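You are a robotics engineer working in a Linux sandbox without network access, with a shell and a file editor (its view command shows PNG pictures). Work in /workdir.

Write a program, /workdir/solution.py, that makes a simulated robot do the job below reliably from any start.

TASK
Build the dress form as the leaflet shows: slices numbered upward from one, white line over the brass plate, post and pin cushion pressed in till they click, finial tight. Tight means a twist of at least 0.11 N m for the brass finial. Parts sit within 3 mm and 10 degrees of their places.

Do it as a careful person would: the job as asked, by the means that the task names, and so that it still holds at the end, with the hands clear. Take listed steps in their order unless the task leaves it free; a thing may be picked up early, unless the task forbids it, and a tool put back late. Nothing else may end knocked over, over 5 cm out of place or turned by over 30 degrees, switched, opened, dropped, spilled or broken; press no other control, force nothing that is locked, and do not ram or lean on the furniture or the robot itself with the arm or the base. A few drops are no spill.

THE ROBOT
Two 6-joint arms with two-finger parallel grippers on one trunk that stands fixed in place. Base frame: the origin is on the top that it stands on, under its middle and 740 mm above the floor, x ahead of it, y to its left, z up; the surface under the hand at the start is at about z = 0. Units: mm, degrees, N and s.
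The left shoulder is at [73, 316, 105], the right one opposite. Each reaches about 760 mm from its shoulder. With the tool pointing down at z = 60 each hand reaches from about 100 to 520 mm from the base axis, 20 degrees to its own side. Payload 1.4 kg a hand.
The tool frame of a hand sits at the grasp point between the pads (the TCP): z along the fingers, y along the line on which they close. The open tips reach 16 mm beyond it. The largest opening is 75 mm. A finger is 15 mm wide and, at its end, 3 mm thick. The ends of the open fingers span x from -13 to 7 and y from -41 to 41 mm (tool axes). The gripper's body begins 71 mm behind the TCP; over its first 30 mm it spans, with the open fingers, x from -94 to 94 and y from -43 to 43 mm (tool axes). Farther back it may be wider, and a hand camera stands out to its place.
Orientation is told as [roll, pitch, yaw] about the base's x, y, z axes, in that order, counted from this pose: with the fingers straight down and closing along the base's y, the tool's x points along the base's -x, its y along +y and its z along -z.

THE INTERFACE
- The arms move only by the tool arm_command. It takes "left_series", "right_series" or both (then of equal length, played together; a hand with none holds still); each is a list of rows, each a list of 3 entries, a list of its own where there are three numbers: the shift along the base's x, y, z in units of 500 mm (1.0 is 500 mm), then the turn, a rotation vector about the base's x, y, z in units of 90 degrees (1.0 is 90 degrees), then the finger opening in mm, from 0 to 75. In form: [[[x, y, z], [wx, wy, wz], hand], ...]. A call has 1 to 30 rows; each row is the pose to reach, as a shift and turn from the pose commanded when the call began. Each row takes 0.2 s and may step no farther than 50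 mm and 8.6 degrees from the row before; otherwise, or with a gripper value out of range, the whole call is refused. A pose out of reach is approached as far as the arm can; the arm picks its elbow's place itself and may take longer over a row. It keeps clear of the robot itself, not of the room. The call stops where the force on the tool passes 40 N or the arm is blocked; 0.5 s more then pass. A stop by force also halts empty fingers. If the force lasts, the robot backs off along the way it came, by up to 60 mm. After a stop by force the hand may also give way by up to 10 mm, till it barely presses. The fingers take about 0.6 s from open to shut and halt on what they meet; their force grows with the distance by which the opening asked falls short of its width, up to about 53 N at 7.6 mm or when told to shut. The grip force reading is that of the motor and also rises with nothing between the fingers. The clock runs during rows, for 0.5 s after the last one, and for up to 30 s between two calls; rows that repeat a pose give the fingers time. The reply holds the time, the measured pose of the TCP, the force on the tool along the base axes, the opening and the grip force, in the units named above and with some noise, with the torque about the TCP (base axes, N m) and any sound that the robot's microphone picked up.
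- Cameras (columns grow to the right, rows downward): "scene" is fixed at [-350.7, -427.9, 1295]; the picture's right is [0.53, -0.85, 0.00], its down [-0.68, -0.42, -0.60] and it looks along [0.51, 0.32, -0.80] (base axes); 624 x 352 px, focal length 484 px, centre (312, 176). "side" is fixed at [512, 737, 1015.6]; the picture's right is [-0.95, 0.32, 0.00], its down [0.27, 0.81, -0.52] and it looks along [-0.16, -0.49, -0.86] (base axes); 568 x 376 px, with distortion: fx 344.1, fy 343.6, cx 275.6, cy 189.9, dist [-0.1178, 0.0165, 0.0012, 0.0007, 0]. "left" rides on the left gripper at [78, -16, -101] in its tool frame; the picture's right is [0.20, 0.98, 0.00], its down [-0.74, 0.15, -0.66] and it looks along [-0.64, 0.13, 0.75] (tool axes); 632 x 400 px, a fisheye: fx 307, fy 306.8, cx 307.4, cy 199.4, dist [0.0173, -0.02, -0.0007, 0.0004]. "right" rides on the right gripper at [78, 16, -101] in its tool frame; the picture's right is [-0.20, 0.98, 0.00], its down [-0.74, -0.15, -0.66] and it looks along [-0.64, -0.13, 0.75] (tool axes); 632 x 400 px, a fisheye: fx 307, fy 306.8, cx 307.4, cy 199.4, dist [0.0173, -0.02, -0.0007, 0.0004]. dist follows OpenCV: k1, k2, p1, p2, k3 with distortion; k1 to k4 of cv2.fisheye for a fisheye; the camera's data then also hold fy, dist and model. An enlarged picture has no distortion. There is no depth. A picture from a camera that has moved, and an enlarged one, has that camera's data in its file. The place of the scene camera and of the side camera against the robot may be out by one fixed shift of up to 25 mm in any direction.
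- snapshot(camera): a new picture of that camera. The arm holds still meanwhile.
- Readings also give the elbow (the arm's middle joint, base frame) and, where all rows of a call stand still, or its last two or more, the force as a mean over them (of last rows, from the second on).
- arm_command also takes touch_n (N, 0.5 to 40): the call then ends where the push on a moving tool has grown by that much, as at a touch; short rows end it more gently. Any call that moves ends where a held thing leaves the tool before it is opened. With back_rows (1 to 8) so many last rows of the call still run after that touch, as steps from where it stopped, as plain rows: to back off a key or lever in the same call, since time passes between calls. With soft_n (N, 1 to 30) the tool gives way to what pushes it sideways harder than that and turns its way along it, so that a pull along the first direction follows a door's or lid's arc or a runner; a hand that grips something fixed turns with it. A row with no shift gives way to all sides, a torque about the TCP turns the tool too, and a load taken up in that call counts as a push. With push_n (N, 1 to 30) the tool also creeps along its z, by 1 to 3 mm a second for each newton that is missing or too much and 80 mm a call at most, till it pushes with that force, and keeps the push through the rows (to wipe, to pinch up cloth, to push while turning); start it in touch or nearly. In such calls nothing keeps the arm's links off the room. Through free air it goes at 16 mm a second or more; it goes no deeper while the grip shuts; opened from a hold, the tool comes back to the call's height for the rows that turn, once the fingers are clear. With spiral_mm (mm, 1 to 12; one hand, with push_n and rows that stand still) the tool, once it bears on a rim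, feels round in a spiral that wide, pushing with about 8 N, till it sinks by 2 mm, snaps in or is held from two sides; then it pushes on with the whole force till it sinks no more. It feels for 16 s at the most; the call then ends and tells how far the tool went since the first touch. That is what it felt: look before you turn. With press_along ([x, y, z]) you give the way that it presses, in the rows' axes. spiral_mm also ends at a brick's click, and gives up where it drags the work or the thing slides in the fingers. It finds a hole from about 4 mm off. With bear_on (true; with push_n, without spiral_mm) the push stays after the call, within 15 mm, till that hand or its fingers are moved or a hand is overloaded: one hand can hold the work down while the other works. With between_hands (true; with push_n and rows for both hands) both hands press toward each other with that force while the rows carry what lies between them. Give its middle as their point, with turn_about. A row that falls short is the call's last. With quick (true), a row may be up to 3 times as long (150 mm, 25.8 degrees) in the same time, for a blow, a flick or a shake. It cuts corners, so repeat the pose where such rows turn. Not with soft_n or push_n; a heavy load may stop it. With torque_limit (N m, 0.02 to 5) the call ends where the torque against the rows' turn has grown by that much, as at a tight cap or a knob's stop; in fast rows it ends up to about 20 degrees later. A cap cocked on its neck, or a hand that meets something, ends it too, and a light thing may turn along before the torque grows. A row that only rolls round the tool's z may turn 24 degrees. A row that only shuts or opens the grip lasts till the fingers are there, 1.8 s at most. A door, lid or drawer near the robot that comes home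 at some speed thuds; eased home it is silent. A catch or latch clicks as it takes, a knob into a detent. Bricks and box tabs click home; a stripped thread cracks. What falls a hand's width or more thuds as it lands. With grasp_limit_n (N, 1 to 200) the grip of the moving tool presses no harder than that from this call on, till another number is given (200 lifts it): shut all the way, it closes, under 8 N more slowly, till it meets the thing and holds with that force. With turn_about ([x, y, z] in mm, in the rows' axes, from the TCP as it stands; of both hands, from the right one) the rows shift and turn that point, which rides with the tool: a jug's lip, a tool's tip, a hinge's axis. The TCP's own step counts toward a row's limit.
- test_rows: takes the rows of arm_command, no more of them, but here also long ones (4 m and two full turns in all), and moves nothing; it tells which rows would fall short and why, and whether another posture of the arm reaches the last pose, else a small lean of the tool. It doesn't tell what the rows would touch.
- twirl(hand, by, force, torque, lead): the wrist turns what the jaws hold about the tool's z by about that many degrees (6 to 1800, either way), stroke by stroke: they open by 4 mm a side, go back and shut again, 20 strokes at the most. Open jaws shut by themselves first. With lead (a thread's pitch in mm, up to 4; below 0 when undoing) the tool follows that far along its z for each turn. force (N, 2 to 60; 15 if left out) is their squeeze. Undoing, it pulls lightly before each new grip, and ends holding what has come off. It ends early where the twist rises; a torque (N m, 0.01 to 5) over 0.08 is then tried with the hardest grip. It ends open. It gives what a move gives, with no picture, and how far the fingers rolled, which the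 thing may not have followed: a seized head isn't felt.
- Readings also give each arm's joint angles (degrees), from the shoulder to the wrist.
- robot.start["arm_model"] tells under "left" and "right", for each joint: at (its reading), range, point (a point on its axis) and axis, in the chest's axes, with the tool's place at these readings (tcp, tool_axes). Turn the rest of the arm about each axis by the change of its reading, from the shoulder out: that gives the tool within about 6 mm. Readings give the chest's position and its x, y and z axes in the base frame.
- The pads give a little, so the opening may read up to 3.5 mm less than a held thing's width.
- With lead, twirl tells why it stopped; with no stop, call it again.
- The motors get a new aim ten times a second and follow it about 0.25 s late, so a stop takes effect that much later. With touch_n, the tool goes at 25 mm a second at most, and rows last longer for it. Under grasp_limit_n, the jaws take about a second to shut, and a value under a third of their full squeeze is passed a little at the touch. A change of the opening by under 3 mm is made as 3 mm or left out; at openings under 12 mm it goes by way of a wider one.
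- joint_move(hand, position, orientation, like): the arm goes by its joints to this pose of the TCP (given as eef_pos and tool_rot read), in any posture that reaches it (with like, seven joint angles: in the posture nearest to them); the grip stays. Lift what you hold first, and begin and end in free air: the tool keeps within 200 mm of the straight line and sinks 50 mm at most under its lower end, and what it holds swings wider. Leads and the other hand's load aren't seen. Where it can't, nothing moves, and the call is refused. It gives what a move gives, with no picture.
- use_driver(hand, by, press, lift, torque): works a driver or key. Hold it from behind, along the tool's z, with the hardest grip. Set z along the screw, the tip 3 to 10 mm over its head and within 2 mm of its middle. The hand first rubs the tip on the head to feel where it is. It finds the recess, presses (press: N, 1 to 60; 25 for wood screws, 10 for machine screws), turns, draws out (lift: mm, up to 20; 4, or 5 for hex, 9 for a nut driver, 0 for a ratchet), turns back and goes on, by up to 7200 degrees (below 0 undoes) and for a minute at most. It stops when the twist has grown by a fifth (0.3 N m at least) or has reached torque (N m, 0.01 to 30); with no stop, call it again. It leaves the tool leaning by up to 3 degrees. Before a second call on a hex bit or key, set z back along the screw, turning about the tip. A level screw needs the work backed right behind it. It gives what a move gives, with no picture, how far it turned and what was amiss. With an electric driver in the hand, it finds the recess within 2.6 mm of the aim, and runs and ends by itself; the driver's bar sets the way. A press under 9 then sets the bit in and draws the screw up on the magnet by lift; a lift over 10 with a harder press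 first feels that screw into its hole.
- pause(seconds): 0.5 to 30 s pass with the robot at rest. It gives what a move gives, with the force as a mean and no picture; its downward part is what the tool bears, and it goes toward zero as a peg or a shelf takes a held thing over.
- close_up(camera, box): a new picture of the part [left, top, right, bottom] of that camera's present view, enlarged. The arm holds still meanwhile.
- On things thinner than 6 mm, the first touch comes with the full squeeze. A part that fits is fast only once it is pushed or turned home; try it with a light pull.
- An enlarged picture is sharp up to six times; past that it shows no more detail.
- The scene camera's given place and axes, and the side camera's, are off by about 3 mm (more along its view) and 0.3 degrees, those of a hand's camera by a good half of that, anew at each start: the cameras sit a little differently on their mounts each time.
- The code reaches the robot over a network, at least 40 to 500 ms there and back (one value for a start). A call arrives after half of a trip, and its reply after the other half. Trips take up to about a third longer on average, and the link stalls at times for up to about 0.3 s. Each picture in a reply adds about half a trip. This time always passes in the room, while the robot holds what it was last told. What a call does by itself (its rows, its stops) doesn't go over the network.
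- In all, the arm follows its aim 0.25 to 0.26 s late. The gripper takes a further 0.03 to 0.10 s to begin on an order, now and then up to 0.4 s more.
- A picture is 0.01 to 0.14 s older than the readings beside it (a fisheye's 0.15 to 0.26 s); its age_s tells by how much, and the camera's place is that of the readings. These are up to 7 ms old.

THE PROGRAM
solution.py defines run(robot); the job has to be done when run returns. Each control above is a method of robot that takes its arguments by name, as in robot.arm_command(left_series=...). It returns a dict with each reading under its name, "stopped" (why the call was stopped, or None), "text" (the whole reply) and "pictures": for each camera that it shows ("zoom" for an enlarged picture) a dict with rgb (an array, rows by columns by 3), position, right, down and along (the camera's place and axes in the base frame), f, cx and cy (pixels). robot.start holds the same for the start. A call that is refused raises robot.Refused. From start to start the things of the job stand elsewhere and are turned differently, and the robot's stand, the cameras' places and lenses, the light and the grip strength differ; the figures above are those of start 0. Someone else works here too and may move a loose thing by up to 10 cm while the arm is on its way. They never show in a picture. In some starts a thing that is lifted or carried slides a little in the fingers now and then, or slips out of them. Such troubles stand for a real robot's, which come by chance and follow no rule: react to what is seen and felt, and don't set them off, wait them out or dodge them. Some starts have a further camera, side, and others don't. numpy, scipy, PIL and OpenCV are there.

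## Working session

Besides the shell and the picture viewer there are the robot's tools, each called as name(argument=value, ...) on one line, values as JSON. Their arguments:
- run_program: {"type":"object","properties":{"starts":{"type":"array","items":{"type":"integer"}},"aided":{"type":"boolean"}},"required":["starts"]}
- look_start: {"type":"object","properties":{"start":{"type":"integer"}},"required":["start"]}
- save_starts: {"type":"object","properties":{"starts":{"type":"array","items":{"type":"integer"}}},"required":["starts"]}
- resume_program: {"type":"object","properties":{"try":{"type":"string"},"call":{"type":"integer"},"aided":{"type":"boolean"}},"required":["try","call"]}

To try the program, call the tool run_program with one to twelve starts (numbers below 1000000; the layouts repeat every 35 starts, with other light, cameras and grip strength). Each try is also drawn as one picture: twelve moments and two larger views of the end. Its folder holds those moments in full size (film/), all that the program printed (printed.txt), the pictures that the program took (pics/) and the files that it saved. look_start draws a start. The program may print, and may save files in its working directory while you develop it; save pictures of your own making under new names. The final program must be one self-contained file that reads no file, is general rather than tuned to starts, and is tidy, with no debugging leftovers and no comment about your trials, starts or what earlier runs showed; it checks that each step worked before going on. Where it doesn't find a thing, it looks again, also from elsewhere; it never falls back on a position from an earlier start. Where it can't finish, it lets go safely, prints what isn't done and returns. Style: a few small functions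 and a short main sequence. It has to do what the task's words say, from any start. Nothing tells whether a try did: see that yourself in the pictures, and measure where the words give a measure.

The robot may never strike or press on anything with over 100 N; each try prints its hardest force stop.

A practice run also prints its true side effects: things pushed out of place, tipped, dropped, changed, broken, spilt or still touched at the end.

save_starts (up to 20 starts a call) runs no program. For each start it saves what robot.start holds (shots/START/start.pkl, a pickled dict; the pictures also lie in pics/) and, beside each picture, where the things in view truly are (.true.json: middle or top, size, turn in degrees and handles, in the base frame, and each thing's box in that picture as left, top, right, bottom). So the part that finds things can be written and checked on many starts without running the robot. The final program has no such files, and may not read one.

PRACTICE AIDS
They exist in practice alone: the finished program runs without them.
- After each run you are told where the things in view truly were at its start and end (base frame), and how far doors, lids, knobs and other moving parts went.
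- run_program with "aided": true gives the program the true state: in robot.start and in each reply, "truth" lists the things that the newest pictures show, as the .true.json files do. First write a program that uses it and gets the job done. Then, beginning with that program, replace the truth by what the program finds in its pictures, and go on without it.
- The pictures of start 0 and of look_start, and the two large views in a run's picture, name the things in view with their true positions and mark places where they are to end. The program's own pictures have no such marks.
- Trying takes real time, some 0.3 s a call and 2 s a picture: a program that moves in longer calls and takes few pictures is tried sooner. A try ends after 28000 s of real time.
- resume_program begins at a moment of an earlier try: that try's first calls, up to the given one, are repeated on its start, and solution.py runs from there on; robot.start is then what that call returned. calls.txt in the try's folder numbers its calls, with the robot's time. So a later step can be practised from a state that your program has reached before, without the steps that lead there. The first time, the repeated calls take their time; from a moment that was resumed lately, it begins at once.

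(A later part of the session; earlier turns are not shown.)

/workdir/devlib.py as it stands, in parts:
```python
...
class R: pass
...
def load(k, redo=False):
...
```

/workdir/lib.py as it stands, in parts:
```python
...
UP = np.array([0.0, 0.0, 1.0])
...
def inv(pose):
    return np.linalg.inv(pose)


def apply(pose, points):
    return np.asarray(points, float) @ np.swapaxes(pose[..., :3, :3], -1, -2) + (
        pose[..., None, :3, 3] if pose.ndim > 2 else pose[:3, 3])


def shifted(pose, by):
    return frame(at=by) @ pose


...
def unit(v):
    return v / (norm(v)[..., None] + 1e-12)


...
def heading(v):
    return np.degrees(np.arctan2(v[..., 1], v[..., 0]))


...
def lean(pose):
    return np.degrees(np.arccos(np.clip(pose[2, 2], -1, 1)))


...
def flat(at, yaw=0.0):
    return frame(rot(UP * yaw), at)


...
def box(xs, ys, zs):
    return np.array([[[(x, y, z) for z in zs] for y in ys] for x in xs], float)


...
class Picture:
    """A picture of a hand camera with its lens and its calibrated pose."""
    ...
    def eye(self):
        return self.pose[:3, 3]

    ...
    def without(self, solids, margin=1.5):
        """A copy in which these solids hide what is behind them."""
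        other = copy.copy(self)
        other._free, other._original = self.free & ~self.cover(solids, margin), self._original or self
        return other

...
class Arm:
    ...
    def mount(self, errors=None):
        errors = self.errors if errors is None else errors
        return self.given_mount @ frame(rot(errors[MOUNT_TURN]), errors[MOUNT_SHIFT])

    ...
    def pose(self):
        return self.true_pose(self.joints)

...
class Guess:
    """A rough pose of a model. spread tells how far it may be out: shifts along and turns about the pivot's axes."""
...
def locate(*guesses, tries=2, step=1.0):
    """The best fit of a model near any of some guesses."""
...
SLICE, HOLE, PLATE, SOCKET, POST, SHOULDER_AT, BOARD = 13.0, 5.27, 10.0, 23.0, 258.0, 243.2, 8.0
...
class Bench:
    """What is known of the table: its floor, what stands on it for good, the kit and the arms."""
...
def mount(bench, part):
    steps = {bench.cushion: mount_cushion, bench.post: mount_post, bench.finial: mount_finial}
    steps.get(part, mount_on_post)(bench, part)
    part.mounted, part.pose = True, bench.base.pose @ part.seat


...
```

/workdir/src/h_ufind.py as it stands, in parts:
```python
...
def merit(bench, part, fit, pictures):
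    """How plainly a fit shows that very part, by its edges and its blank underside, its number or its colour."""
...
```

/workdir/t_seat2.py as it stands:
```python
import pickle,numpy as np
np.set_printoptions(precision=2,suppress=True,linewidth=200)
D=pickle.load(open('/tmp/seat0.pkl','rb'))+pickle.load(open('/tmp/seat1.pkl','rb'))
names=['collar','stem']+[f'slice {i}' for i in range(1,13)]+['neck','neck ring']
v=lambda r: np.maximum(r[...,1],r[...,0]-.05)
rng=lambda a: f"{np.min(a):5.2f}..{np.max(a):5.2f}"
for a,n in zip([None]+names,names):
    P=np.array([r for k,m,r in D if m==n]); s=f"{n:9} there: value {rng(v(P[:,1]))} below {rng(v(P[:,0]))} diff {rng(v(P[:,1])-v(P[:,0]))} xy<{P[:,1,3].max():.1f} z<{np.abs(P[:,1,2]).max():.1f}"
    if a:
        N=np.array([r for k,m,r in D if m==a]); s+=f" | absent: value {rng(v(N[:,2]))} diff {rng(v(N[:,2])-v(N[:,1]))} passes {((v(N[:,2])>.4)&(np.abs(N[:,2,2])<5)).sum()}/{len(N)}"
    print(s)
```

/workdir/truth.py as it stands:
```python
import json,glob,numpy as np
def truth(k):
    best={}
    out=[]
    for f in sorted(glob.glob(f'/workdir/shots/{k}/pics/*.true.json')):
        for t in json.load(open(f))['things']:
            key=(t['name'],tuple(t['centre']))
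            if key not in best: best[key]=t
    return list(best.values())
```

View /workdir/v/a.png

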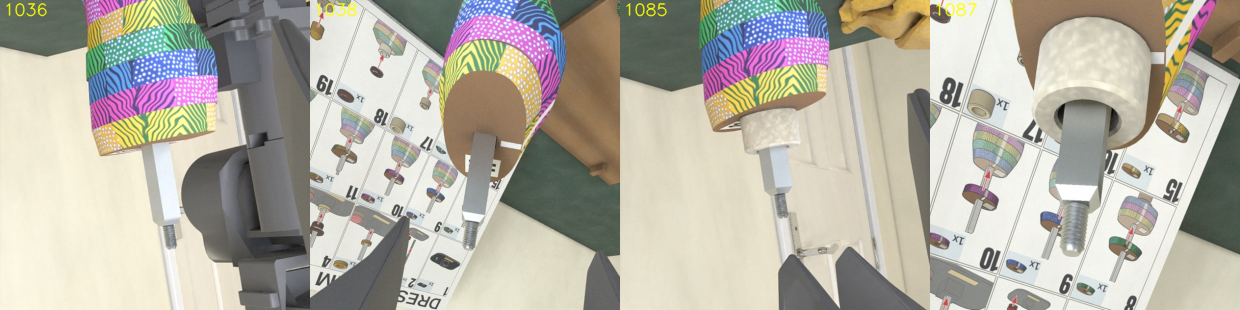

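```bash
cd /workdir && cat t_seat.py; python3 t_seat2.py; cat runs/050_start87/printed.txt 2>/dev/null | tail -30; sed -n 1,360p src/j_job.py
```

```text
from devlib import *
import sys
out=[]
for n,k in eval(sys.argv[2]):
    b=ckpt(n,k); names=[p.name for p in b.parts]; last={}
    for t,p,m in getlog(n,k):
        if t=='seat' and m['part']!='finial' and max(m['merit'],m['score']-.05)>.4 and abs(m['was'][2,3]-(b.base.pose@b.parts[names.index(m['part'])].seat)[2,3])<3: last[m['part']]=(p,m)
    for name,(p,m) in last.items():
        i=names.index(name); base=m['was']@inv(b.parts[i].seat); row=[]
        for j in (i-1,i,i+1):
            q=b.parts[j]
            if j<2 or q is b.finial: row.append((np.nan,)*4); continue
            pose=base@q.seat; fit=locate(Guess(q,pose,[p],(2.5,2.5,3,1,1,2 if q.number else .1)))
            row.append((fit.score,merit(b,q,fit,[p]),(fit.pose-pose)[2,3],norm((fit.pose-pose)[:2,3])))
        out.append((k,name,row))
pickle.dump(out,open(f'/tmp/seat{sys.argv[1]}.pkl','wb'))
collar    there: value  0.58.. 0.77 below   nan..  nan diff   nan..  nan xy<2.7 z<2.4
stem      there: value  0.48.. 0.74 below  0.46.. 0.56 diff  0.02.. 0.21 xy<3.7 z<2.6 | absent: value  0.17.. 0.28 diff -0.59..-0.33 passes 0/15
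slice 1   there: value  0.51.. 1.04 below  0.25.. 0.39 diff  0.20.. 0.76 xy<3.0 z<4.8 | absent: value  0.04.. 0.17 diff -0.66..-0.40 passes 0/15
slice 2   there: value  0.59.. 1.15 below  0.23.. 0.34 diff  0.32.. 0.86 xy<2.2 z<2.0 | absent: value  0.14.. 0.53 diff -0.81..-0.20 passes 0/15
slice 3   there: value  0.59.. 1.08 below  0.24.. 0.43 diff  0.30.. 0.73 xy<3.5 z<2.5 | absent: value  0.13.. 0.52 diff -0.79..-0.42 passes 0/15
slice 4   there: value  0.47.. 1.11 below  0.29.. 0.43 diff  0.14.. 0.70 xy<3.4 z<1.9 | absent: value  0.17.. 0.33 diff -0.87..-0.31 passes 0/15
slice 5   there: value  0.56.. 1.10 below  0.30.. 0.46 diff  0.24.. 0.67 xy<3.1 z<1.8 | absent: value  0.16.. 0.32 diff -0.85..-0.29 passes 0/15
slice 6   there: value  0.53.. 1.04 below  0.30.. 0.48 diff  0.16.. 0.63 xy<3.6 z<1.5 | absent: value  0.17.. 0.54 diff -0.80..-0.32 passes 0/15
slice 7   there: value  0.57.. 1.07 below  0.28.. 0.42 diff  0.18.. 0.75 xy<3.0 z<1.6 | absent: value  0.18.. 0.29 diff -0.82..-0.32 passes 0/15
slice 8   there: value  0.62.. 1.12 below  0.29.. 0.41 diff  0.22.. 0.76 xy<2.7 z<1.2 | absent: value  0.14.. 0.29 diff -0.87..-0.37 passes 0/15
slice 9   there: value  0.61.. 1.10 below  0.23.. 0.42 diff  0.20.. 0.87 xy<3.4 z<1.1 | absent: value  0.15.. 0.28 diff -0.89..-0.44 passes 0/15
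slice 10  there: value  0.63.. 1.13 below  0.26.. 0.46 diff  0.29.. 0.83 xy<1.9 z<1.0 | absent: value  0.15.. 0.32 diff -0.86..-0.43 passes 0/15
slice 11  there: value  0.68.. 1.14 below  0.32.. 0.43 diff  0.28.. 0.76 xy<2.5 z<1.0 | absent: value  0.13.. 0.32 diff -0.88..-0.50 passes 0/15
slice 12  there: value  0.43.. 1.12 below  0.35.. 0.50 diff  0.01.. 0.70 xy<1.8 z<0.8 | absent: value  0.15.. 0.35 diff -0.91..-0.45 passes 0/15
neck      there: value  0.44.. 0.76 below  0.26.. 0.68 diff -0.08.. 0.19 xy<2.9 z<0.9 | absent: value  0.12.. 0.28 diff -0.94..-0.21 passes 0/15
neck ring there: value  0.44.. 0.76 below  0.31.. 0.69 diff -0.05.. 0.30 xy<1.3 z<0.7 | absent: value  0.01.. 0.31 diff -0.57..-0.33 passes 0/15
Trying again: the fingers missed the slice 8
Trying again: the slice 12 slipped out of the fingers
Trying again: the neck ring is not in its place
Giving up, as the neck ring is nowhere to be seen. Not mounted: neck ring, finial


# ---------------------------------------------------------------- the job

def watch(bench, arm, point, anew=False):
    """Brings the other arm's camera to where it sees a point from beside the working hand; anew asks for another side."""
    other = bench.other(arm)
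    before = unit((other.pose @ other.mount())[:3, 3] - point)

    def dislike(sights, distances):
        hidden = 2 * (1 - np.abs(sights @ arm.pose[:3, 1])) * (arm.load is not bench.post)
        return distances / 120 + hidden + 3 * np.abs(sights[:, 2] - 0.35) + anew * 12 * (sights @ before) ** 8

    viewpoint(bench, other, around(point, 20), dislike)


def set_right(picture, guess, step):
    """Shifts a picture's pose till it shows a model where that is guessed to be. Tells if it shows it at all."""
    seen = locate(guess, tries=4, step=step)
    trace("side", guess.pictures[0], part=guess.model.name, pose=seen.pose, score=seen.score, was=guess.pose)
    if seen.score > 0.45:
        picture.pose = shifted(picture.pose, -guess.gone(seen.pose)[:3])
    return seen.score > 0.45


def side_view(bench, arm, point, aim):
    """The other arm's picture of a point, set right by the target and the load; none if it does not show the load."""
    picture = bench.other(arm).close_up(point + 12 * UP, 55)
    eye = picture.eye
    if set_right(picture, aim([picture.without(arm.hulls, 3)], (6, 6, 6)), 2.0):
        bench.discord = picture.eye - eye
    if not set_right(picture, Guess(arm.load, arm.pose @ arm.held, [picture.without(arm.hulls, 1)], (3, 3, 3, 0.3, 0.3, 0.3)), 1.5):
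        if arm.load is not bench.post:
            return []
        check_held(arm, picture.without(arm.hulls, 3))
    return [picture.without(arm.hulls, 1)]


def measure_pair(bench, arm, target, point, own):
    """Measures the load and what it goes on, near a point, in the same pictures."""
    part, hand, was = arm.load, arm.pose, bench.base.pose @ target.seat

    def aim(pictures, spread):
        hiding = [apply(hand @ arm.held, part.solid)] + [bench.cushion.points] * (part is bench.post)
        return Guess(target, found, [picture.without(hiding, 2) for picture in pictures], (*spread, 0.1, 0.1, 0.3), frame(at=point))

    found = was
    found = locate(aim([own], (4, 4, 1.5))).pose
    pictures = [own, *side_view(bench, arm, point, aim)]
    if part is bench.post:
        watch(bench, arm, point, anew=True)
        pictures += side_view(bench, arm, point, aim)
    if len(pictures) > 1:
        found = locate(aim(pictures, (3, 3, 3))).pose
    guesses = [held_guess(arm, pictures), aim(pictures, (4, 4, 1.5 * len(pictures)))]
    (pose, found), met = fit_together(guesses, [guess.pose for guess in guesses], [0.01, 3, 3][:len(pictures)], 2.5 + 2 * (part is bench.post))
    trace("align", pictures[-3 + (len(pictures) > 2)] if len(pictures) > 2 else own, part=part.name, pose=pose, score=share(met[0]), was=hand @ arm.held, target=(target.name, found, share(met[1])), **({"side": pictures[-1]} if len(pictures) > 1 else {}))
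    if min(map(share, met)) < 0.3:
        raise Failed(f"the {part.name} and the {target.name} are not seen as they should be")
    if target is bench.base:
        pose, found = shifted(np.array([pose, found]), UP * (was - found)[2, 3] * (part is bench.post))
    arm.held = inv(hand) @ pose
    bench.set_base(flat((found @ inv(target.seat))[:3, 3], heading(found[:3, 0])))


def align(bench, arm, target, place):
    """Holds the load at a place in the base's frame, as the cameras see it against the target."""
    for _ in range(6):
        was, held, point = bench.base.pose, arm.held, apply(bench.base.pose, place[:3, 3]) - 10 * UP
        arm.settle(was @ place @ inv(held), within=0.6)
        own = arm.close_up(arm.pose[:3, 3] if arm.load is bench.post else point, 50)
        check_held(arm, own)
        if apart(held, arm.held)[0] < 5:
            measure_pair(bench, arm, target, point, own)
        error = inv(bench.base.pose @ place) @ arm.pose @ arm.held
        trace("error", arm, error=error[:3, 3], turn=rotvec(error))
        if norm(error[:3, 3] * [1, 1, 0.5]) < 1.5 and norm(rotvec(error)) < 1.5 and apart(was, bench.base.pose)[0] < 1:
            return
    if norm(error[:2, 3]) > 2.5 or norm(rotvec(error)) > 2.5:
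        raise Failed(f"the {arm.load.name} cannot be held steady over its place")


def sink(arm, start, depth, steer=False):
    """Lowers the hand in small steps till it is so deep under a pose or gets no further. Tells if it got there."""
    lead, most = 0.0, 8 if steer else 12
    while (left := arm.pose[2, 3] - start[2, 3] + depth) > 1 and lead < most:
        was, by = arm.pose, min(3.5, left + 0.5)
        stopped = arm.line(shifted(arm.goal, 0.7 * steer * ((start - was) @ arm.held)[:3, 3] * [1, 1, 0] - by * UP))
        lead = most if stopped else max(0.0, lead + by + (arm.pose - was)[2, 3])
        trace("sink", arm, depth=(start - arm.pose)[2, 3], lead=lead, off=(arm.pose - start)[:2, 3], turn=rotvec(arm.pose @ inv(start)))
    return lead < most


def wiggle(arm, axis, radius=3):
    """Circles and twists the hand a little about an upright axis, with the push that is on it."""
    hand = arm.goal
    arm.follow([shifted(turned(hand, UP * 2.5 * np.sin(np.radians(a / 2)), axis), radius * toward(a)) for a in range(0, 720, 45)] + [hand])
    trace("wiggle", arm)


def ease(arm, by):
    """Takes the push off the hand after it has been sunk onto something."""
    arm.line(shifted(arm.goal, by * UP))
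    arm.reckon()


def depth_of(arm, entry):
    return (entry - arm.pose)[2, 3]


def press_home(arm):
    """Presses down ever harder till it clicks."""
    arm.aim = origin = arm.joints
    for force in range(6, 52, 4):
        if arm.clicked or arm.press(origin, force) or arm.value("wrist_force")[2] > 33:
            break
        trace("press", arm, force=force)
    arm.press(origin, 6)
    arm.press(arm.joints, 1)
    arm.reckon()
    return arm.clicked


def look_at_base(bench, arm):
    base, hiding = bench.base, [part.points for part in bench.parts if part.mounted]
    picture = arm.close_up(base.pose[:3, 3], 65).without(hiding)
    fit = locate_widely(Guess(base, base.pose, [picture], (6, 6, 1.5, 0.2, 0.2, 3)), np.outer(range(-24, 25, 6), UP), (12, 12, 0.8, 0.2, 0.2, 3))
    trace("base", picture, part="base", pose=fit.pose, score=fit.score, was=base.pose)
    if fit.score < 0.4:
        base.lose()
        raise Failed("the base is not where it was")
    bench.set_base(fit.pose)


def check_base(bench):
    """Measures where the base stands, from the side of its brass plate; seeks it if it is not there."""
    with contextlib.suppress(Failed):
        if bench.base.pose is not None:
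            pose = bench.base.pose
            arm, wished = free_arm(bench, pose[:3, 3]), unit(UP - pose[:3, 0])
            viewpoint(bench, arm, around(pose[:3, 3], 40), lambda sights, distances: distances / 200 + 2 * norm(sights - wished))
            look_at_base(bench, arm)
    seek(bench, bench.base)
    bench.set_base(bench.base.pose)


def clear_way(bench):
    """Moves aside the parts that the turning base would hit or the finished form would shut in."""
    for part in bench.parts:
        for _ in range(3):
            seek(bench, part)
            distance, early = norm((part.points - bench.base.pose[:3, 3])[:, :2]).min(), part in (bench.cushion, bench.post)
            if distance > SWEEP and (early or distance > 250 or any(len(picks(bench, arm, part, True)[0]) for arm in bench.arms)):
                break
            restage(bench, part, grasps(part), preference(part, grasps(part), 15), True)


def turn_base(bench):
    """Turns the base so that the arm can hold slices by their narrow way at the top of the post."""
    arm, base = bench.builder, bench.base
    by = wrap(heading(base.pose[:3, 3] - arm.foot) - heading(base.pose[:3, 1]), 180)
    if abs(by) < 20:
        return
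    by -= 8 * np.sign(by)
    choices = np.array([pinch(UP * base.waist, azimuth, tilt, base.depth) for azimuth in range(0, 360, 90) for tilt in (0, 10, 20)])
    room = bench.room(arm, base, alone=True)
    sweep = np.array([turned(base.pose, UP * angle, base.pose[:3, 3]) @ choices for angle in np.linspace(0, by, 8)])
    cost = np.where(room.margin(np.concatenate([sweep, hover(sweep)]), 50) > 0, 0, np.inf).max(0) + strain(arm, sweep.reshape(-1, 4, 4)).reshape(8, -1).max(0)
    grasp = choices[cost.argmin()]
    arm.grip(50)
    bench.move(arm, hover(base.pose @ grasp))
    look_at_base(bench, arm)
    arm.settle(hover(base.pose @ grasp, 25))
    arm.line(base.pose @ grasp, step=6, rest=1)
    arm.grip(0, 40)
    hand = arm.pose
    arm.play(arm.joints_for(np.array([turned(hand, UP * angle, base.pose[:3, 3]) for angle in np.linspace(0, by, 20)])), rest=1)
    moved = arm.pose @ inv(hand) @ base.pose
    bench.set_base(flat([*moved[:2, 3], base.pose[2, 3]], heading(moved[:3, 0])))
    arm.grip(50)
    arm.line(hover(arm.pose), rest=1)
    look_at_base(bench, arm)


def places_for(part, height):
    """A part's poses over its seat that are all the same to it, in the base's frame."""
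    turns = [0] if part.number else range(0, 360, 90 if part.name == "post" else 15)
    return np.array([frame(at=UP * (height - part.seat[2, 3])) @ part.seat @ flat((0, 0, 0), turn) for turn in turns])


def entry_height(bench, part):
    """Height of a part's bottom, in the base's frame, as it comes to what it goes on."""
    return {bench.cushion: 11.5, bench.post: SOCKET}.get(part, POST)


def crowding(arm, hand):
    """Grows as pressing hard in a pose would mean sending the hand into its own arm."""
    _, nearness = arm.body(arm.pressing(arm.joints_for(hand), 36)[None], arm.hand_points(35))
    return max(0, 58 - nearness[0]) / 2


def placing_costs(bench, room, part, choices):
    """For each grasp and each of the part's equal places: how awkward it is to bring the part there."""
    places = bench.base.pose @ places_for(part, entry_height(bench, part))
    hands = places[None] @ choices[:, None]
    costs = sum(strain(room.arm, shifted(hands, UP * up).reshape(-1, 4, 4)) for up in (18, -12)).reshape(hands.shape[:2])
    costs += np.abs(wrap(heading(-hands[..., :3, 0]) - heading(places[0, :3, 3] - room.arm.foot))) / 90
    costs += 9 * (part is bench.cushion) * (hands[..., 2, 2] > -0.87)
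    for i, grasp in enumerate(choices):
        ups = np.outer([18, 4 if by_hole(part, grasp) else -8], UP)
        for k in np.argsort(costs[i])[:4]:
            if costs[i, k] < 9 and room.margin(shifted(hands[i, k], ups), opening(part, grasp)).min() >= 4:
                costs[i, np.arange(len(places)) != k] = np.inf
                if part is bench.cushion:
                    costs[i, k] += crowding(room.arm, shifted(hands[i, k], -12 * UP))
                break
        else:
            costs[i] = np.inf
    return costs


def fetch(bench, part):
    """Gets a part into the building arm's hand, held so that it can be mounted."""
    arm = bench.builder
    seek(bench, part)
    if part is bench.post:
        examine_post(bench)
    for _ in range(4):
        choices, room = grasps(part), bench.room(arm, part, alone=True)
        costs = placing_costs(bench, room, part, choices).min(1) + preference(part, choices, 10 if part is bench.cushion else 40)
        choices, costs = choices[np.isfinite(costs)], costs[np.isfinite(costs)]
        if not len(choices):
            raise Failed(f"the {part.name} cannot be brought to its place")
        total = costs + grasp_costs(room, part, part.pose @ choices, choices) + worn(part, choices)
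        if total.min() < costs.min() + 6 + len(part.tried):
            trace("fetch", arm, part=part.name, cost=(total.min(), costs.min()), tilt=lean(choices[total.argmin()] @ np.diag([1, -1, -1, 1])))
            take(bench, arm, part, choices[total.argmin()])
            return arm
        restage(bench, part, choices[costs < costs.min() + 3], costs[costs < costs.min() + 3])
    raise Failed(f"the {part.name} cannot be grasped the right way")


def summit(bench):
    """What shows of the post's upper end, as a thing to aim at."""
    post, last = bench.post, [part for part in bench.parts if part.mounted][-1]
    top = 0 if last is post else last.seat[2, 3] + last.height
    shape = [post.shape[post.shape[:, 2] > top]]
    if top > POST - 25:
        shape.append(last.shape + np.pad(last.seat[:3, 3], (0, 10)))
    return Thing("post", np.concatenate(shape), post.solid, seat=post.seat)


def bring(bench, arm, height):
    """Takes the load over its seat, in the way that suits the grasp. Returns its place at that height, in the base's frame."""
    part = arm.load
    costs = placing_costs(bench, bench.room(arm, part, alone=True), part, inv(arm.held)[None])[0]
    if not np.isfinite(costs).any():
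        raise Failed(f"the {part.name} sits badly in the fingers")
    place = places_for(part, height)[costs.argmin()]
    bench.move(arm, shifted(bench.base.pose @ place @ inv(arm.held), UP * (entry_height(bench, part) + 18 - height)))
    watch(bench, arm, apply(bench.base.pose, place[:3, 3]))
    check_held(arm)
    return place


def insert(bench, part, enter, above=5.0):
    """Fetches a part, holds it right over what it goes on and lets it enter there; if it does not, it is aimed anew."""
    arm, height = fetch(bench, part), entry_height(bench, part)
    for _ in range(4):
        place = bring(bench, arm, height + above)
        align(bench, arm, summit(bench) if height == POST else bench.base, place)
        entry, arm.sounds = shifted(bench.base.pose @ place @ inv(arm.held), -UP * above), ""
        if enter(bench, arm, entry):
            return release(arm)
        trace("STUCK", arm)
        arm.line(shifted(arm.goal, UP * (entry - arm.goal)[2, 3] + 18 * UP), step=5, rest=1)
        check_held(arm)
    raise Failed(f"the {part.name} does not go into its place")


def onto_pin(bench, arm, entry):
    """Presses the cushion on. Its catch may take only as the push comes off, so the hand rises in small steps."""
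    sink(arm, entry, 0, steer=True)
    sink(arm, entry, 11.5)
    press_home(arm)
    for _ in range(15):
        if not arm.clicked and depth_of(arm, entry) > 6:
            arm.line(shifted(arm.goal, 2 * UP))
    return arm.clicked


def into_socket(bench, arm, entry):
    if sink(arm, entry, 4, steer=True) and not sink(arm, entry, SOCKET - 3):
        ease(arm, 8)
    return depth_of(arm, entry) > 14


def onto_tip(bench, arm, entry):
    sink(arm, entry, 0, steer=True)
    if not sink(arm, entry, 9):
        ease(arm, 8)
    return depth_of(arm, entry) > 3


def over_post(bench, arm, entry):
    """Guides the load down the post as far as the hand can; a round part that binds frees itself when it is let go."""
    part = arm.load
    if by_hole(part, inv(arm.held)):
        return sink(arm, entry, 7.5, steer=True)
    room = bench.room(arm, *(other for other in bench.parts if other is not bench.post))
    depths = np.arange(1, POST - part.seat[2, 3], 3.0)
    clear = room.margin(shifted(entry, -UP * depths[:, None]), opening(part, inv(arm.held))) >= 4
    depth = depths[np.logical_and.accumulate(clear)].max(initial=8)
    if not sink(arm, entry, min(depth, 10), steer=True):
        return False
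    if not sink(arm, entry, min(depth, 22)):
        wiggle(arm, bench.base.middle)
        ease(arm, 6)
        if not sink(arm, entry, min(depth, 22)):
            ease(arm, 9)
            return not part.number
    arm.line(shifted(arm.goal, UP * (depth_of(arm, entry) - depth)), step=5, touch_n=5)
    trace("down", arm, depth=depth_of(arm, entry), want=depth, off=(arm.pose - entry)[:2, 3])
    return True


def mount_cushion(bench, cushion):
    insert(bench, cushion, onto_pin)


def mount_post(bench, post):
    """Stands the post in its socket, and then takes it by its top to press it home."""
    arm = bench.builder
    if post.pose is None or lean(post.pose) > 20:
        insert(bench, post, into_socket, 9)
    post.pose = bench.base.pose @ frame(at=UP * 4)
    choices = np.array([pinch(UP * (POST - below), azimuth, tilt, 9) for azimuth in range(0, 360, 90) for tilt in (10, 15, 20, 25) for below in (55, 65)])
    hands, radial = post.pose @ choices, heading(post.pose[:3, 3] - arm.foot)
    cost = strain(arm, hands) + strain(arm, backed(hands, 30)) + np.abs(choices[:, 2, 2] + 1) * 10 + np.abs(wrap(heading(-hands[:, :3, 0]) - radial)) / 30
    before = shifted(hands[cost.argmin()], -55 * toward(heading(-hands[cost.argmin(), :3, 0])) - 20 * UP)
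    arm.grip(40)
    bench.move(arm, before)
    arm.settle(before, within=1.5)
    picture = arm.close_up(apply(post.pose, UP * 170), 45)
    fit = locate(Guess(post, post.pose, [picture], (5, 5, 0.3, 1.5, 1.5, 1), post.pose @ frame(at=UP * 200)), tries=4)
    trace("top", picture, part="post", pose=fit.pose, score=fit.score, was=post.pose)
    if fit.score < 0.35:
        post.lose()
        raise Failed("the post does not stand in its socket")
    arm.line(fit.pose @ choices[cost.argmin()], step=6, rest=1)
    arm.settle(fit.pose @ choices[cost.argmin()])
    holding = arm.grip(0) > 5
    arm.line(hands[cost.argmin()], step=2, rest=1)
    clicked = holding and press_home(arm)
    arm.grip(40)
    arm.line(before, rest=1)
    if not clicked:
        raise Failed("the post does not click")
```

```bash
cd /workdir && export OMP_NUM_THREADS=1 OPENBLAS_NUM_THREADS=1 && sed -n 485,600p src/j_job.py; cat src/k_main.py; grep -n "hints" src/*.py; grep -n "def merit" -A22 src/*.py; cat pm.py; cat replay.py; ls runs/050_start87 | head; ls runs/050_start87/pics | grep -E "^(1036|1038|1085|1087)"
```

```text
    try:
        for _ in range(int(4000 / (high - low))):
            gap = finial_gap(bench, arm)
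            trace("gap", round(gap, 1))
            if stops >= 2 and gap < 4.5:
                return
            if stops >= 2:
                stroke(arm, hand(), finial.middle, low, high, 0.35)
                stops = 0
            else:
                stops = (stops + 1) * stroke(arm, hand(), finial.middle, high, low, 0.18)
        raise Failed("the finial does not get tight")
    finally:
        arm.reckon()
        arm.line(backed(arm.pose, 45), rest=1)


# ---------------------------------------------------------------- the main sequence

def mount(bench, part):
    steps = {bench.cushion: mount_cushion, bench.post: mount_post, bench.finial: mount_finial}
    steps.get(part, mount_on_post)(bench, part)
    part.mounted, part.pose = True, bench.base.pose @ part.seat


def locate_all(bench):
    """Takes a closer look for whatever the survey did not show."""
    for thing in (bench.base, *bench.parts):
        seek(bench, thing)
    examine_post(bench)


def free_hands(bench):
    """Puts back what the hands still hold."""
    for arm in bench.arms:
        arm.reckon()
        if arm.gap == 0:
            with contextlib.suppress(Failed):
                arm.line(shifted(arm.pose, 30 * UP), step=6, rest=1)
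        if arm.load:
            put_back(bench, arm)


def persist(bench, step, *args, attempts=7):
    """Does a step; where it goes wrong, frees the hands, looks at the base and tries again."""
    for attempt in range(attempts):
        try:
            if attempt:
                free_hands(bench)
            if attempt and step is not survey:
                check_base(bench)
            return step(bench, *args)
        except bench.mishaps as failure:
            print("Trying again:", failure)
            trace("FAILED", failure)
    raise Missing(f"it went wrong {attempts} times")


def leave(bench):
    """Takes both hands, empty, away from the work."""
    with contextlib.suppress(*bench.mishaps):
        free_hands(bench)
    for arm in bench.arms:
        with contextlib.suppress(*bench.mishaps):
            bench.park(arm)


def run(robot):
    bench = Bench(robot)
    try:
        persist(bench, survey)
        persist(bench, locate_all)
        persist(bench, clear_way)
        persist(bench, turn_base)
        for part in bench.parts:
            persist(bench, mount, part)
        print("The dress form is built.")
    except Missing as reason:
        print(f"Giving up, as {reason}. Not mounted:", ", ".join(part.name for part in bench.parts if not part.mounted))
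    leave(bench)
src/f_things.py:42:    hints: list = field(default_factory=list)      # and where it may be: chance, place and how far from it
src/f_things.py:47:        self.hints = [(0.3, place * [1, 1, 0], 150) for place in (*places, self.middle)]
src/h_ufind.py:117:                    thing.hints.append((value, middle * [1, 1, 0], min(thing.radius + 45, 150)))
src/h_view.py:63:    start, visited = thing.hints[0][1] if thing.hints else bench.centre, []
src/h_view.py:65:    thing.hints += [(0.27 - norm(tile - start) / 20000, tile, 150) for tile in tiles]
src/h_view.py:66:    while thing.pose is None and thing.hints and len(visited) < 40:
src/h_view.py:67:        _, point, reach = thing.hints.pop(np.argmax([hint[0] for hint in thing.hints]))
src/h_view.py:73:    thing.hints = []
src/j_job.py:410:    part.hints.append((0.3, bench.base.middle * [1, 1, 0], 150))
src/h_ufind.py:48:def merit(bench, part, fit, pictures):
src/h_ufind.py-49-    """How plainly a fit shows that very part, by its edges and its blank underside, its number or its colour."""
src/h_ufind.py-50-    if part.number and lean(fit.pose) > 90:
src/h_ufind.py-51-        face = apply(fit.pose, np.multiply.outer([0.5, 0.65, 0.8], part.solid * [1, 1, 0]).reshape(-1, 3))
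src/h_ufind.py-52-        shades = [picture.colours(picture.project(face), picture.smoothed(1))[:, 2].std() for picture in pictures]
src/h_ufind.py-53-        return fit.score - 2 * max(0, min(shades) - 0.1)
src/h_ufind.py-54-    if part.number:
src/h_ufind.py-55-        return fit.score + print_match(part, fit.pose, pictures) - 0.75
src/h_ufind.py-56-    if not part.tints:
src/h_ufind.py-57-        return fit.score
src/h_ufind.py-58-    points = apply(fit.pose, 0.8 * part.solid + 0.1 * part.height * UP)
src/h_ufind.py-59-    tone = np.median([tones(picture.colours(picture.project(points), picture.smoothed(1))) for picture in pictures], (0, 1))
src/h_ufind.py-60-    return fit.score - 0.15 * max(0, unlike(bench, part, lean(fit.pose), tone) - 1.2) - 0.06 * (45 < lean(fit.pose) < 135)
src/h_ufind.py-61-
src/h_ufind.py-62-
src/h_ufind.py-63-class Search:
src/h_ufind.py-64-    """Looks for things around a point, in pictures taken from several sides."""
src/h_ufind.py-65-
src/h_ufind.py-66-    ENOUGH = 0.42
src/h_ufind.py-67-
src/h_ufind.py-68-    def __init__(self, bench, pictures, centre, reach):
src/h_ufind.py-69-        hiding = [bench.sheet] + [part.points for part in bench.parts if part.mounted]
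src/h_ufind.py-70-        self.bench, self.pictures = bench, [picture.without(hiding) for picture in pictures]
import sys, cv2, glob, numpy as np
# pm.py RUNDIR cols size ids...
d,cols,size=sys.argv[1],int(sys.argv[2]),int(sys.argv[3]); ims=[]
for i in sys.argv[4:]:
    f=[g for g in glob.glob(f'runs/{d}/pics/*.png') if int(g.split('/')[-1].split('_')[0])==int(i)][0]
    im=cv2.imread(f); k=size/max(im.shape[:2]); im=cv2.resize(im,None,fx=k,fy=k,interpolation=cv2.INTER_AREA)
    o=np.zeros((size,size,3),np.uint8); o[:im.shape[0],:im.shape[1]]=im; o=(255*(o/255.)**0.8).astype(np.uint8)
    cv2.putText(o,str(i),(3,15),0,.55,(0,255,255),1,cv2.LINE_AA); ims.append(o)
while len(ims)%cols: ims.append(0*ims[0])
cv2.imwrite('v/a.png',np.vstack([np.hstack(ims[i:i+cols]) for i in range(0,len(ims),cols)]))
from devlib import *
import json, sys
def surveyed(d):
    """the bench after calibration and mapping, from a run's saved survey pictures"""
    k=d.split('start')[1]; r=R(); r.start=pickle.load(open(f'/workdir/shots/{k}/start.pkl','rb')); b=Bench(r); f=f'/workdir/data/re{d}.pkl'
    if os.path.exists(f):
        errs,L,ds,b.centre,b.wood,fl,fx,b.sheet=pickle.load(open(f,'rb')); b.floor,b.fixed=Ground(fl),Ground(fx)
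        for a,e in zip(b.arms,errs): a.errors,a.stand=e,L
        return b,[mk(x) for x in ds]
    pics=[]
    for g in sorted(glob.glob(f'/workdir/runs/{d}/pics/*_[lr]*.json'))[2:]:
        j=json.load(open(g)); j['rgb']=cv2.imread(g[:-4]+'png')[...,::-1].copy(); a=b.arms['right' in g.split('/')[-1]]
        p=Picture(j,a.name,None,None,75.); p.joints=a.read_joints(p.read_pose@inv(a.given_mount)); pics.append(a.place_camera(p))
    calibrate(b.arms,pics[:26]); map_table(b,pics,calibrate(b.arms,pics))
    for p in pics: p._free=None
    pickle.dump(([a.errors for a in b.arms],b.arms[0].stand,[p.__dict__ for p in pics],b.centre,b.wood,b.floor.heights,b.fixed.heights,b.sheet),open(f,'wb'))
    return b,pics
if __name__=='__main__':
    for d in sys.argv[1:]:
        b,pics=surveyed(d); print(d,b.centre,[a.errors for a in b.arms])
        S=Search(b,pics,b.centre,560)
        for v,t,pose in S.base(): print(round(v,2),pose[:3,3],round(heading(pose[:3,0])))
calls.txt
film
film.png
pics
printed.txt
solution.py
1036_zoom.json
1036_zoom.png
1038_zoom.json
1038_zoom.png
1085_zoom.json
1085_zoom.png
1087_zoom.json
1087_zoom.png
```

```bash
cd /workdir && export OMP_NUM_THREADS=1 OPENBLAS_NUM_THREADS=1 && sed -n 30,60p src/f_things.py; grep -n "\.lose(" src/*.py; grep -n "def check_held" -A28 src/i_handle.py; grep -n "class Picture" -A30 src/b_pic.py; grep -n "def locate_widely" -A14 src/e_fit.py; ls shots; cat runs/050_start87/pics/1038_zoom.json; grep -n "def ckpt" -A14 devlib.py; ls data | head -40
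```

```text
    shape: np.ndarray                 # edge samples
    solid: np.ndarray                 # points on its surface
    waist: float = 0.0                # the height at which it is pinched
    depth: float = 0.0                # how far the fingertips may reach below that
    seat: np.ndarray = None           # its place in the base's frame
    discs: list = field(default_factory=list)
    number: int = 0
    rests: tuple = (0,)               # the angles at which its axis can lean on a level floor
    tints: tuple = ()                 # its brightness, redness and yellowness against the boards; last, those of its underside
    pose: np.ndarray = None
    mounted: bool = False
    former: np.ndarray = None         # while its pose is unknown: its last one, which the arms still avoid
    hints: list = field(default_factory=list)      # and where it may be: chance, place and how far from it
    tried: list = field(default_factory=list)      # the grasps by which it has been taken
    missed: list = field(default_factory=list)     # the places where it turned out not to be

    def lose(self, *places):
        self.hints = [(0.3, place * [1, 1, 0], 150) for place in (*places, self.middle)]
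        self.former, self.pose = self.last_pose, None

    def miss(self):
        self.missed.append(self.middle)
        self.lose()

    @property
    def last_pose(self):
        return self.former if self.pose is None else self.pose

    @property
    def height(self):
        return self.solid[:, 2].max()
src/c_arm.py:93:            part.lose(self.pose[:3, 3])
src/f_things.py:52:        self.lose()
src/i_handle.py:220:        part.lose()
src/i_handle.py:398:    part.lose(part.middle + shift * 0.7)
src/j_job.py:130:        base.lose()
src/j_job.py:348:        post.lose()
src/j_job.py:431:        finial.lose()
185:def check_held(arm, picture=None):
186-    """Measures how the hand holds its load."""
187-    part, hand = arm.load, arm.pose
188-    picture = picture or arm.close_up(hand[:3, 3], min(part.radius + 8, 60))
189-    sideways, most = ((0, 10, -10), 40) if part.number else ((0,), 80)
190-    turns, guess = itertools.product(sideways, range(-most, most + 1, 10), sideways), held_guess(arm, [picture])
191-    fit = locate_widely(guess, turns, (5, 2, min(5, 2 * guess.spread[2]), 5, 5, 5), 0.45 if part.name == "post" else 0.75)
192-    trace("held", picture, part=part.name, pose=fit.pose, score=fit.score, was=hand @ arm.held)
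193-    if fit.score < 0.42:
194-        raise Failed(f"the {part.name} is not in the fingers as it should be")
195-    arm.held = inv(hand) @ fit.pose
196-
197-
198-def release(arm):
199-    """Opens the fingers and draws the hand back from what it held."""
200-    part, hand = arm.load, arm.pose
201-    part.pose, arm.load = hand @ arm.held, None
202-    arm.grip(opening(part, inv(arm.held)))
203-    arm.reckon()
204-    arm.line(hover(hand), step=10, rest=1)
205-
206-
207-def put(bench, arm, pose):
208-    """Sets the load down on the table."""
209-    part = arm.load
210-    bench.move(arm, hover(pose @ inv(arm.held)), 110)
211-    with contextlib.suppress(Failed):
212-        check_held(arm)
213-    hand = pose @ inv(arm.held)
24:class Picture:
25-    """A picture of a hand camera with its lens and its calibrated pose."""
26-
27-    _free = _original = None
28-    play = 0.7                        # by how much it may disagree with other pictures (mm)
29-
30-    def __init__(self, data, hand, joints, mount, gap):
31-        self.rgb = np.asarray(data["rgb"])
32-        self.hand, self.joints, self.gap = hand, joints, gap
33-        self.centre = np.array([data["cx"], data["cy"]]) - 0.5
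34-        self.focal = np.array([data["f"], data.get("fy", data["f"])])
35-        self.lens = data["dist"] if data.get("model") == "fisheye" else None
36-        axes = Rotation.from_matrix(np.transpose([data["right"], data["down"], data["along"]]))
37-        self.read_pose = frame(axes.as_matrix(), data["position"])
38-        self.pose, self.mount = self.read_pose, mount
39-
40-    @property
41-    def eye(self):
42-        return self.pose[:3, 3]
43-
44-    def bend(self, angle):
45-        return 1 + np.polyval([*self.lens[::-1], 0], angle ** 2)
46-
47-    def pixels(self, local):
48-        if self.lens is None:
49-            plane = local[..., :2] / np.maximum(local[..., 2:], 1e-3)
50-        else:
51-            angle = np.minimum(np.arctan2(norm(local[..., :2]), local[..., 2]), 1.5)
52-            plane = unit(local[..., :2]) * (angle * self.bend(angle))[..., None]
53-        return np.clip(plane * self.focal + self.centre, -9000, 9000)
54-
198:def locate_widely(guess, turns, spread, plain=0.75):
199-    """Like locate; where the model is not plainly there, it is also sought farther off and turned about the pivot's axes."""
200-    fit, axes = locate(guess), guess.pivot[:3, :3]
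201-    if fit.score > plain:
202-        return fit
203-    wide = [Guess(guess.model, turned(guess.pose, axes @ turn, guess.pivot[:3, 3]), guess.pictures, spread, guess.pivot) for turn in turns]
204-    other = locate(*wide, tries=8, step=2.0).pose
205-    other = locate(Guess(guess.model, other, guess.pictures, guess.spread, frame(axes, guess.centre(other))))
206-    return other if other.weight > 1.2 * fit.weight and other.score > fit.score + 0.04 else fit
0
1
10
101
104
11
12
13
14
15
16
17
18
19
2
3
4
5
6
7
71
72
73
76
8
82
87
88
9
90
{"position": [220.6, 337.3, 305.2], "right": [-0.7102, 0.6931, -0.1231], "down": [0.0565, 0.2304, 0.9715], "along": [0.7017, 0.6829, -0.2028], "f": 717.0, "cx": 392.2, "cy": 587.9, "age_s": 0.203}116:def ckpt(n,k,call=None):
117-    import gzip
118-    fs=sorted(glob.glob(f'/workdir/runs/{n:03d}_start{k}/ckpt_{call or "*"}_*.pkz'),key=lambda f:int(f.split('_')[-2]))
119-    s=pickle.load(gzip.open(fs[-1],'rb')); r=R(); r.start={**s['start'][1],'pictures':s['start'][2]}; b=Bench(r)
120-    un=lambda o: Ground(o[1]) if o[0]=='Ground' else o[1]
121-    for a,d in zip(b.arms,s['arms']):
122-        a.__dict__.update({k:un(v) for k,v in d.items()}); T=links(a.aim,a.foot)[-1]; q=a.aim
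123-        a.reply={**r.start,a.name+'_eef_pos':T[:3,3],a.name+'_tool_rot':Rotation.from_matrix(T[:3,:3]@DOWN).as_euler('xyz',degrees=True),a.name+'_joint angles':[-a.side*q[0],q[1],0,q[2],q[3],90+a.side*q[4],a.side*q[5]]}
124-    b.__dict__.update({k:un(v) for k,v in s['bench'].items()})
125-    for p,d in zip(b.parts+[b.base],s['parts']): p.__dict__.update(d)
126-    return b
127-_L={}
128-def log(n,k):
129-    if (n,k) not in _L: _L.clear(); _L[n,k]=getlog(n,k)
130-    return _L[n,k]
base.pkl
cal0.pkl
cal12.pkl
cal13.pkl
cal16.pkl
cal17.pkl
cal18.pkl
cal2.pkl
cal4.pkl
cal5.pkl
cal7.pkl
cal8.pkl
cal9.pkl
found0.pkl
found12.pkl
found13.pkl
found16.pkl
found17.pkl
found18.pkl
found2.pkl
found4.pkl
found5.pkl
found7.pkl
found8.pkl
found9.pkl
gauge.pkl
labels.pkl
map0.pkl
map12.pkl
map13.pkl
map16.pkl
map17.pkl
map18.pkl
map2.pkl
map4.pkl
map5.pkl
map7.pkl
map8.pkl
map9.pkl
pairs.pkl
```

save_starts(starts=[87])

```text
shots/87: start.pkl, pics/000_scene.true.json, pics/000_right.true.json, pics/000_left.true.json, pics/000_side.true.json
```

```bash
cd /workdir && export OMP_NUM_THREADS=1 OPENBLAS_NUM_THREADS=1 && cat > t_87.py <<'E'
from devlib import *
import json
np.set_printoptions(precision=2,suppress=True,linewidth=200)
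r=R(); r.start=pickle.load(open('shots/87/start.pkl','rb')); b=Bench(r); N={p.name:p for p in b.parts}
def pic(i):
    g=f'runs/050_start87/pics/{i}_zoom.json'; j=json.load(open(g)); j['rgb']=cv2.imread(g[:-4]+'png')[...,::-1].copy(); p=Picture(j,'left',None,b.arms[0].mount(),75.); return p
def ray(p,u,v):
    k=max(p.rgb.shape[:2])/310; return unit(p.pose[:3,:3]@np.array([*(np.array([u,v])*k-p.centre)/p.focal,1]))
ims=[]
for i,(u,v),(tu,tv),test,below in ((1038,(172,140),(160,249),'slice 12','slice 11'),(1087,(141,75),(143,255),'neck','slice 12')):
    p=pic(i); top=N['slice 11'].seat[2,3]+N['slice 11'].height
    z0=219+6.45-N['slice 12'].seat[2,3]-N['slice 12'].height
    d=ray(p,u,v); pt=p.eye+d*(z0+top-p.eye[2])/d[2]; print(i,p.eye,pt,d,z0)
    q=N['slice 11']
    fit=locate(*[Guess(q,flat(pt-UP*q.height+d*s,a),[p],(6,6,6,3,3,6)) for a in range(0,360,15) for s in (-15,0,15)],tries=10,step=2.); print(' slice 11',fit.score,fit.pose[:3,3],heading(fit.pose[:3,0]),lean(fit.pose))
    base=fit.pose@inv(q.seat); rng=np.random.default_rng(0)
    for off in [np.zeros(3),(0,0,-3),(0,0,-5)]+list(rng.normal(size=(9,3))*3):
        s=f'  off {np.array(off)}'
        for name in (test,below):
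            q=N[name]; pose=shifted(base,np.array(off))@q.seat
            post=apply(shifted(base,np.array(off)), box((-5, 5), (-5, 5), (N[test].seat[2,3] + N[test].height, POST)).reshape(-1, 3)); pp=p.without([post],.5)
            f=locate(Guess(q,pose,[pp],(2.5,2.5,3,1,1,2 if q.number else .1)))
            s+=f' | {name} score {f.score:.2f} merit {merit(b,q,f,[pp]) if q.number else 0:.2f} shift {(f.pose-pose)[:3,3]}'
        print(s)
E
time python3 t_87.py
```

```text
1038 [220.6 337.3 305.2] [330.78 421.06 212.45] [ 0.66  0.5  -0.56] 7.449999999999989
 slice 11 0.6595203351606788 [336.08 426.7  193.93] 129.36201198177767 2.124760186969875
  off [0. 0. 0.] | slice 12 score 0.46 merit -0.08 shift [-0.45  0.07  0.42] | slice 11 score 0.71 merit 0.35 shift [ 0.12  0.11 -0.11]
  off [ 0  0 -3] | slice 12 score 0.50 merit -0.03 shift [0.8  0.58 1.81] | slice 11 score 0.74 merit 0.37 shift [0.28 0.22 2.72]
  off [ 0  0 -5] | slice 12 score 0.50 merit -0.03 shift [0.88 0.71 3.69] | slice 11 score 0.75 merit 0.38 shift [0.31 0.23 4.69]
  off [ 0.38 -0.4   1.92] | slice 12 score 0.41 merit -0.12 shift [-1.39  0.14 -0.83] | slice 11 score 0.72 merit 0.36 shift [-0.31  0.46 -2.  ]
  off [ 0.31 -1.61  1.08] | slice 12 score 0.45 merit -0.09 shift [-1.14  1.36 -0.26] | slice 11 score 0.73 merit 0.37 shift [-0.29  1.63 -1.12]
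  off [ 3.91  2.84 -2.11] | slice 12 score 0.43 merit -0.10 shift [-1.97 -1.25 -0.13] | slice 11 score 0.70 merit 0.33 shift [-3.27 -2.34  1.54]
  off [-3.8  -1.87  0.12] | slice 12 score 0.45 merit -0.09 shift [1.71 0.9  1.57] | slice 11 score 0.72 merit 0.36 shift [3.43 1.63 0.17]
  off [-6.98 -0.66 -3.74] | slice 12 score 0.43 merit -0.11 shift [ 4.95 -0.24  5.17] | slice 11 score 0.70 merit 0.34 shift [6.47 0.33 4.07]
  off [-2.2  -1.63 -0.95] | slice 12 score 0.45 merit -0.08 shift [1.   1.22 1.96] | slice 11 score 0.75 merit 0.39 shift [2.16 1.61 0.94]
  off [ 1.23  3.13 -0.39] | slice 12 score 0.49 merit -0.05 shift [-0.21 -2.35 -0.87] | slice 11 score 0.69 merit 0.32 shift [-0.81 -2.8   0.03]
  off [ 4.1  -2.    1.05] | slice 12 score 0.46 merit -0.08 shift [-3.36  2.45 -1.96] | slice 11 score 0.69 merit 0.33 shift [-3.81  2.21 -1.3 ]
  off [ 2.71  0.28 -2.23] | slice 12 score 0.46 merit -0.05 shift [-1.39  0.44  0.8 ] | slice 11 score 0.73 merit 0.36 shift [-2.27  0.05  1.84]
1087 [206.1 350.4 329.2] [339.31 418.7  212.45] [ 0.7   0.36 -0.61] 7.449999999999989
 slice 11 0.3981248307661052 [335.9  423.45 195.24] -58.17110618103582 1.069561457392046
  off [0. 0. 0.] | neck score 0.44 merit 0.00 shift [1.27 1.48 2.97] | slice 12 score 0.35 merit -0.43 shift [-1.21  0.04 -1.82]
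  off [ 0  0 -3] | neck score 0.56 merit 0.00 shift [-1.98 -0.77 -9.04] | slice 12 score 0.33 merit -0.53 shift [-0.32  1.11 -2.02]
  off [ 0  0 -5] | neck score 0.60 merit 0.00 shift [-1.69 -0.52 -7.47] | slice 12 score 0.33 merit -0.53 shift [-0.06  1.48 -0.62]
  off [ 0.38 -0.4   1.92] | neck score 0.43 merit 0.00 shift [0.33 1.48 1.59] | slice 12 score 0.34 merit -0.44 shift [-2.01  0.06 -3.08]
  off [ 0.31 -1.61  1.08] | neck score 0.41 merit 0.00 shift [-0.07  2.03  3.01] | slice 12 score 0.24 merit -0.34 shift [0.09 0.45 0.73]
  off [ 3.91  2.84 -2.11] | neck score 0.42 merit 0.00 shift [0.71 1.05 1.51] | slice 12 score 0.34 merit -0.45 shift [-1.89 -0.65 -3.32]
  off [-3.8  -1.87  0.12] | neck score 0.47 merit 0.00 shift [2.31 1.36 5.41] | slice 12 score 0.35 merit -0.46 shift [0.2  0.71 0.31]
  off [-6.98 -0.66 -3.74] | neck score 0.39 merit 0.00 shift [-0.32 -2.28 -2.62] | slice 12 score 0.24 merit -0.49 shift [ 0.75 -0.68  0.02]
  off [-2.2  -1.63 -0.95] | neck score 0.37 merit 0.00 shift [-2.88 -1.84 -6.64] | slice 12 score 0.33 merit -0.45 shift [0.16 1.06 0.03]
  off [ 1.23  3.13 -0.39] | neck score 0.36 merit 0.00 shift [1.4  1.76 3.81] | slice 12 score 0.32 merit -0.47 shift [-0.54 -1.76 -3.81]
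  off [ 4.1  -2.    1.05] | neck score 0.35 merit 0.00 shift [-1.07  2.06  0.54] | slice 12 score 0.34 merit -0.44 shift [-4.41  2.47 -3.59]
  off [ 2.71  0.28 -2.23] | neck score 0.42 merit 0.00 shift [0.72 2.89 2.69] | slice 12 score 0.31 merit -0.49 shift [-1.6   1.3  -2.37]
real	0m3.250s
user	0m2.972s
sys	0m0.243s
```

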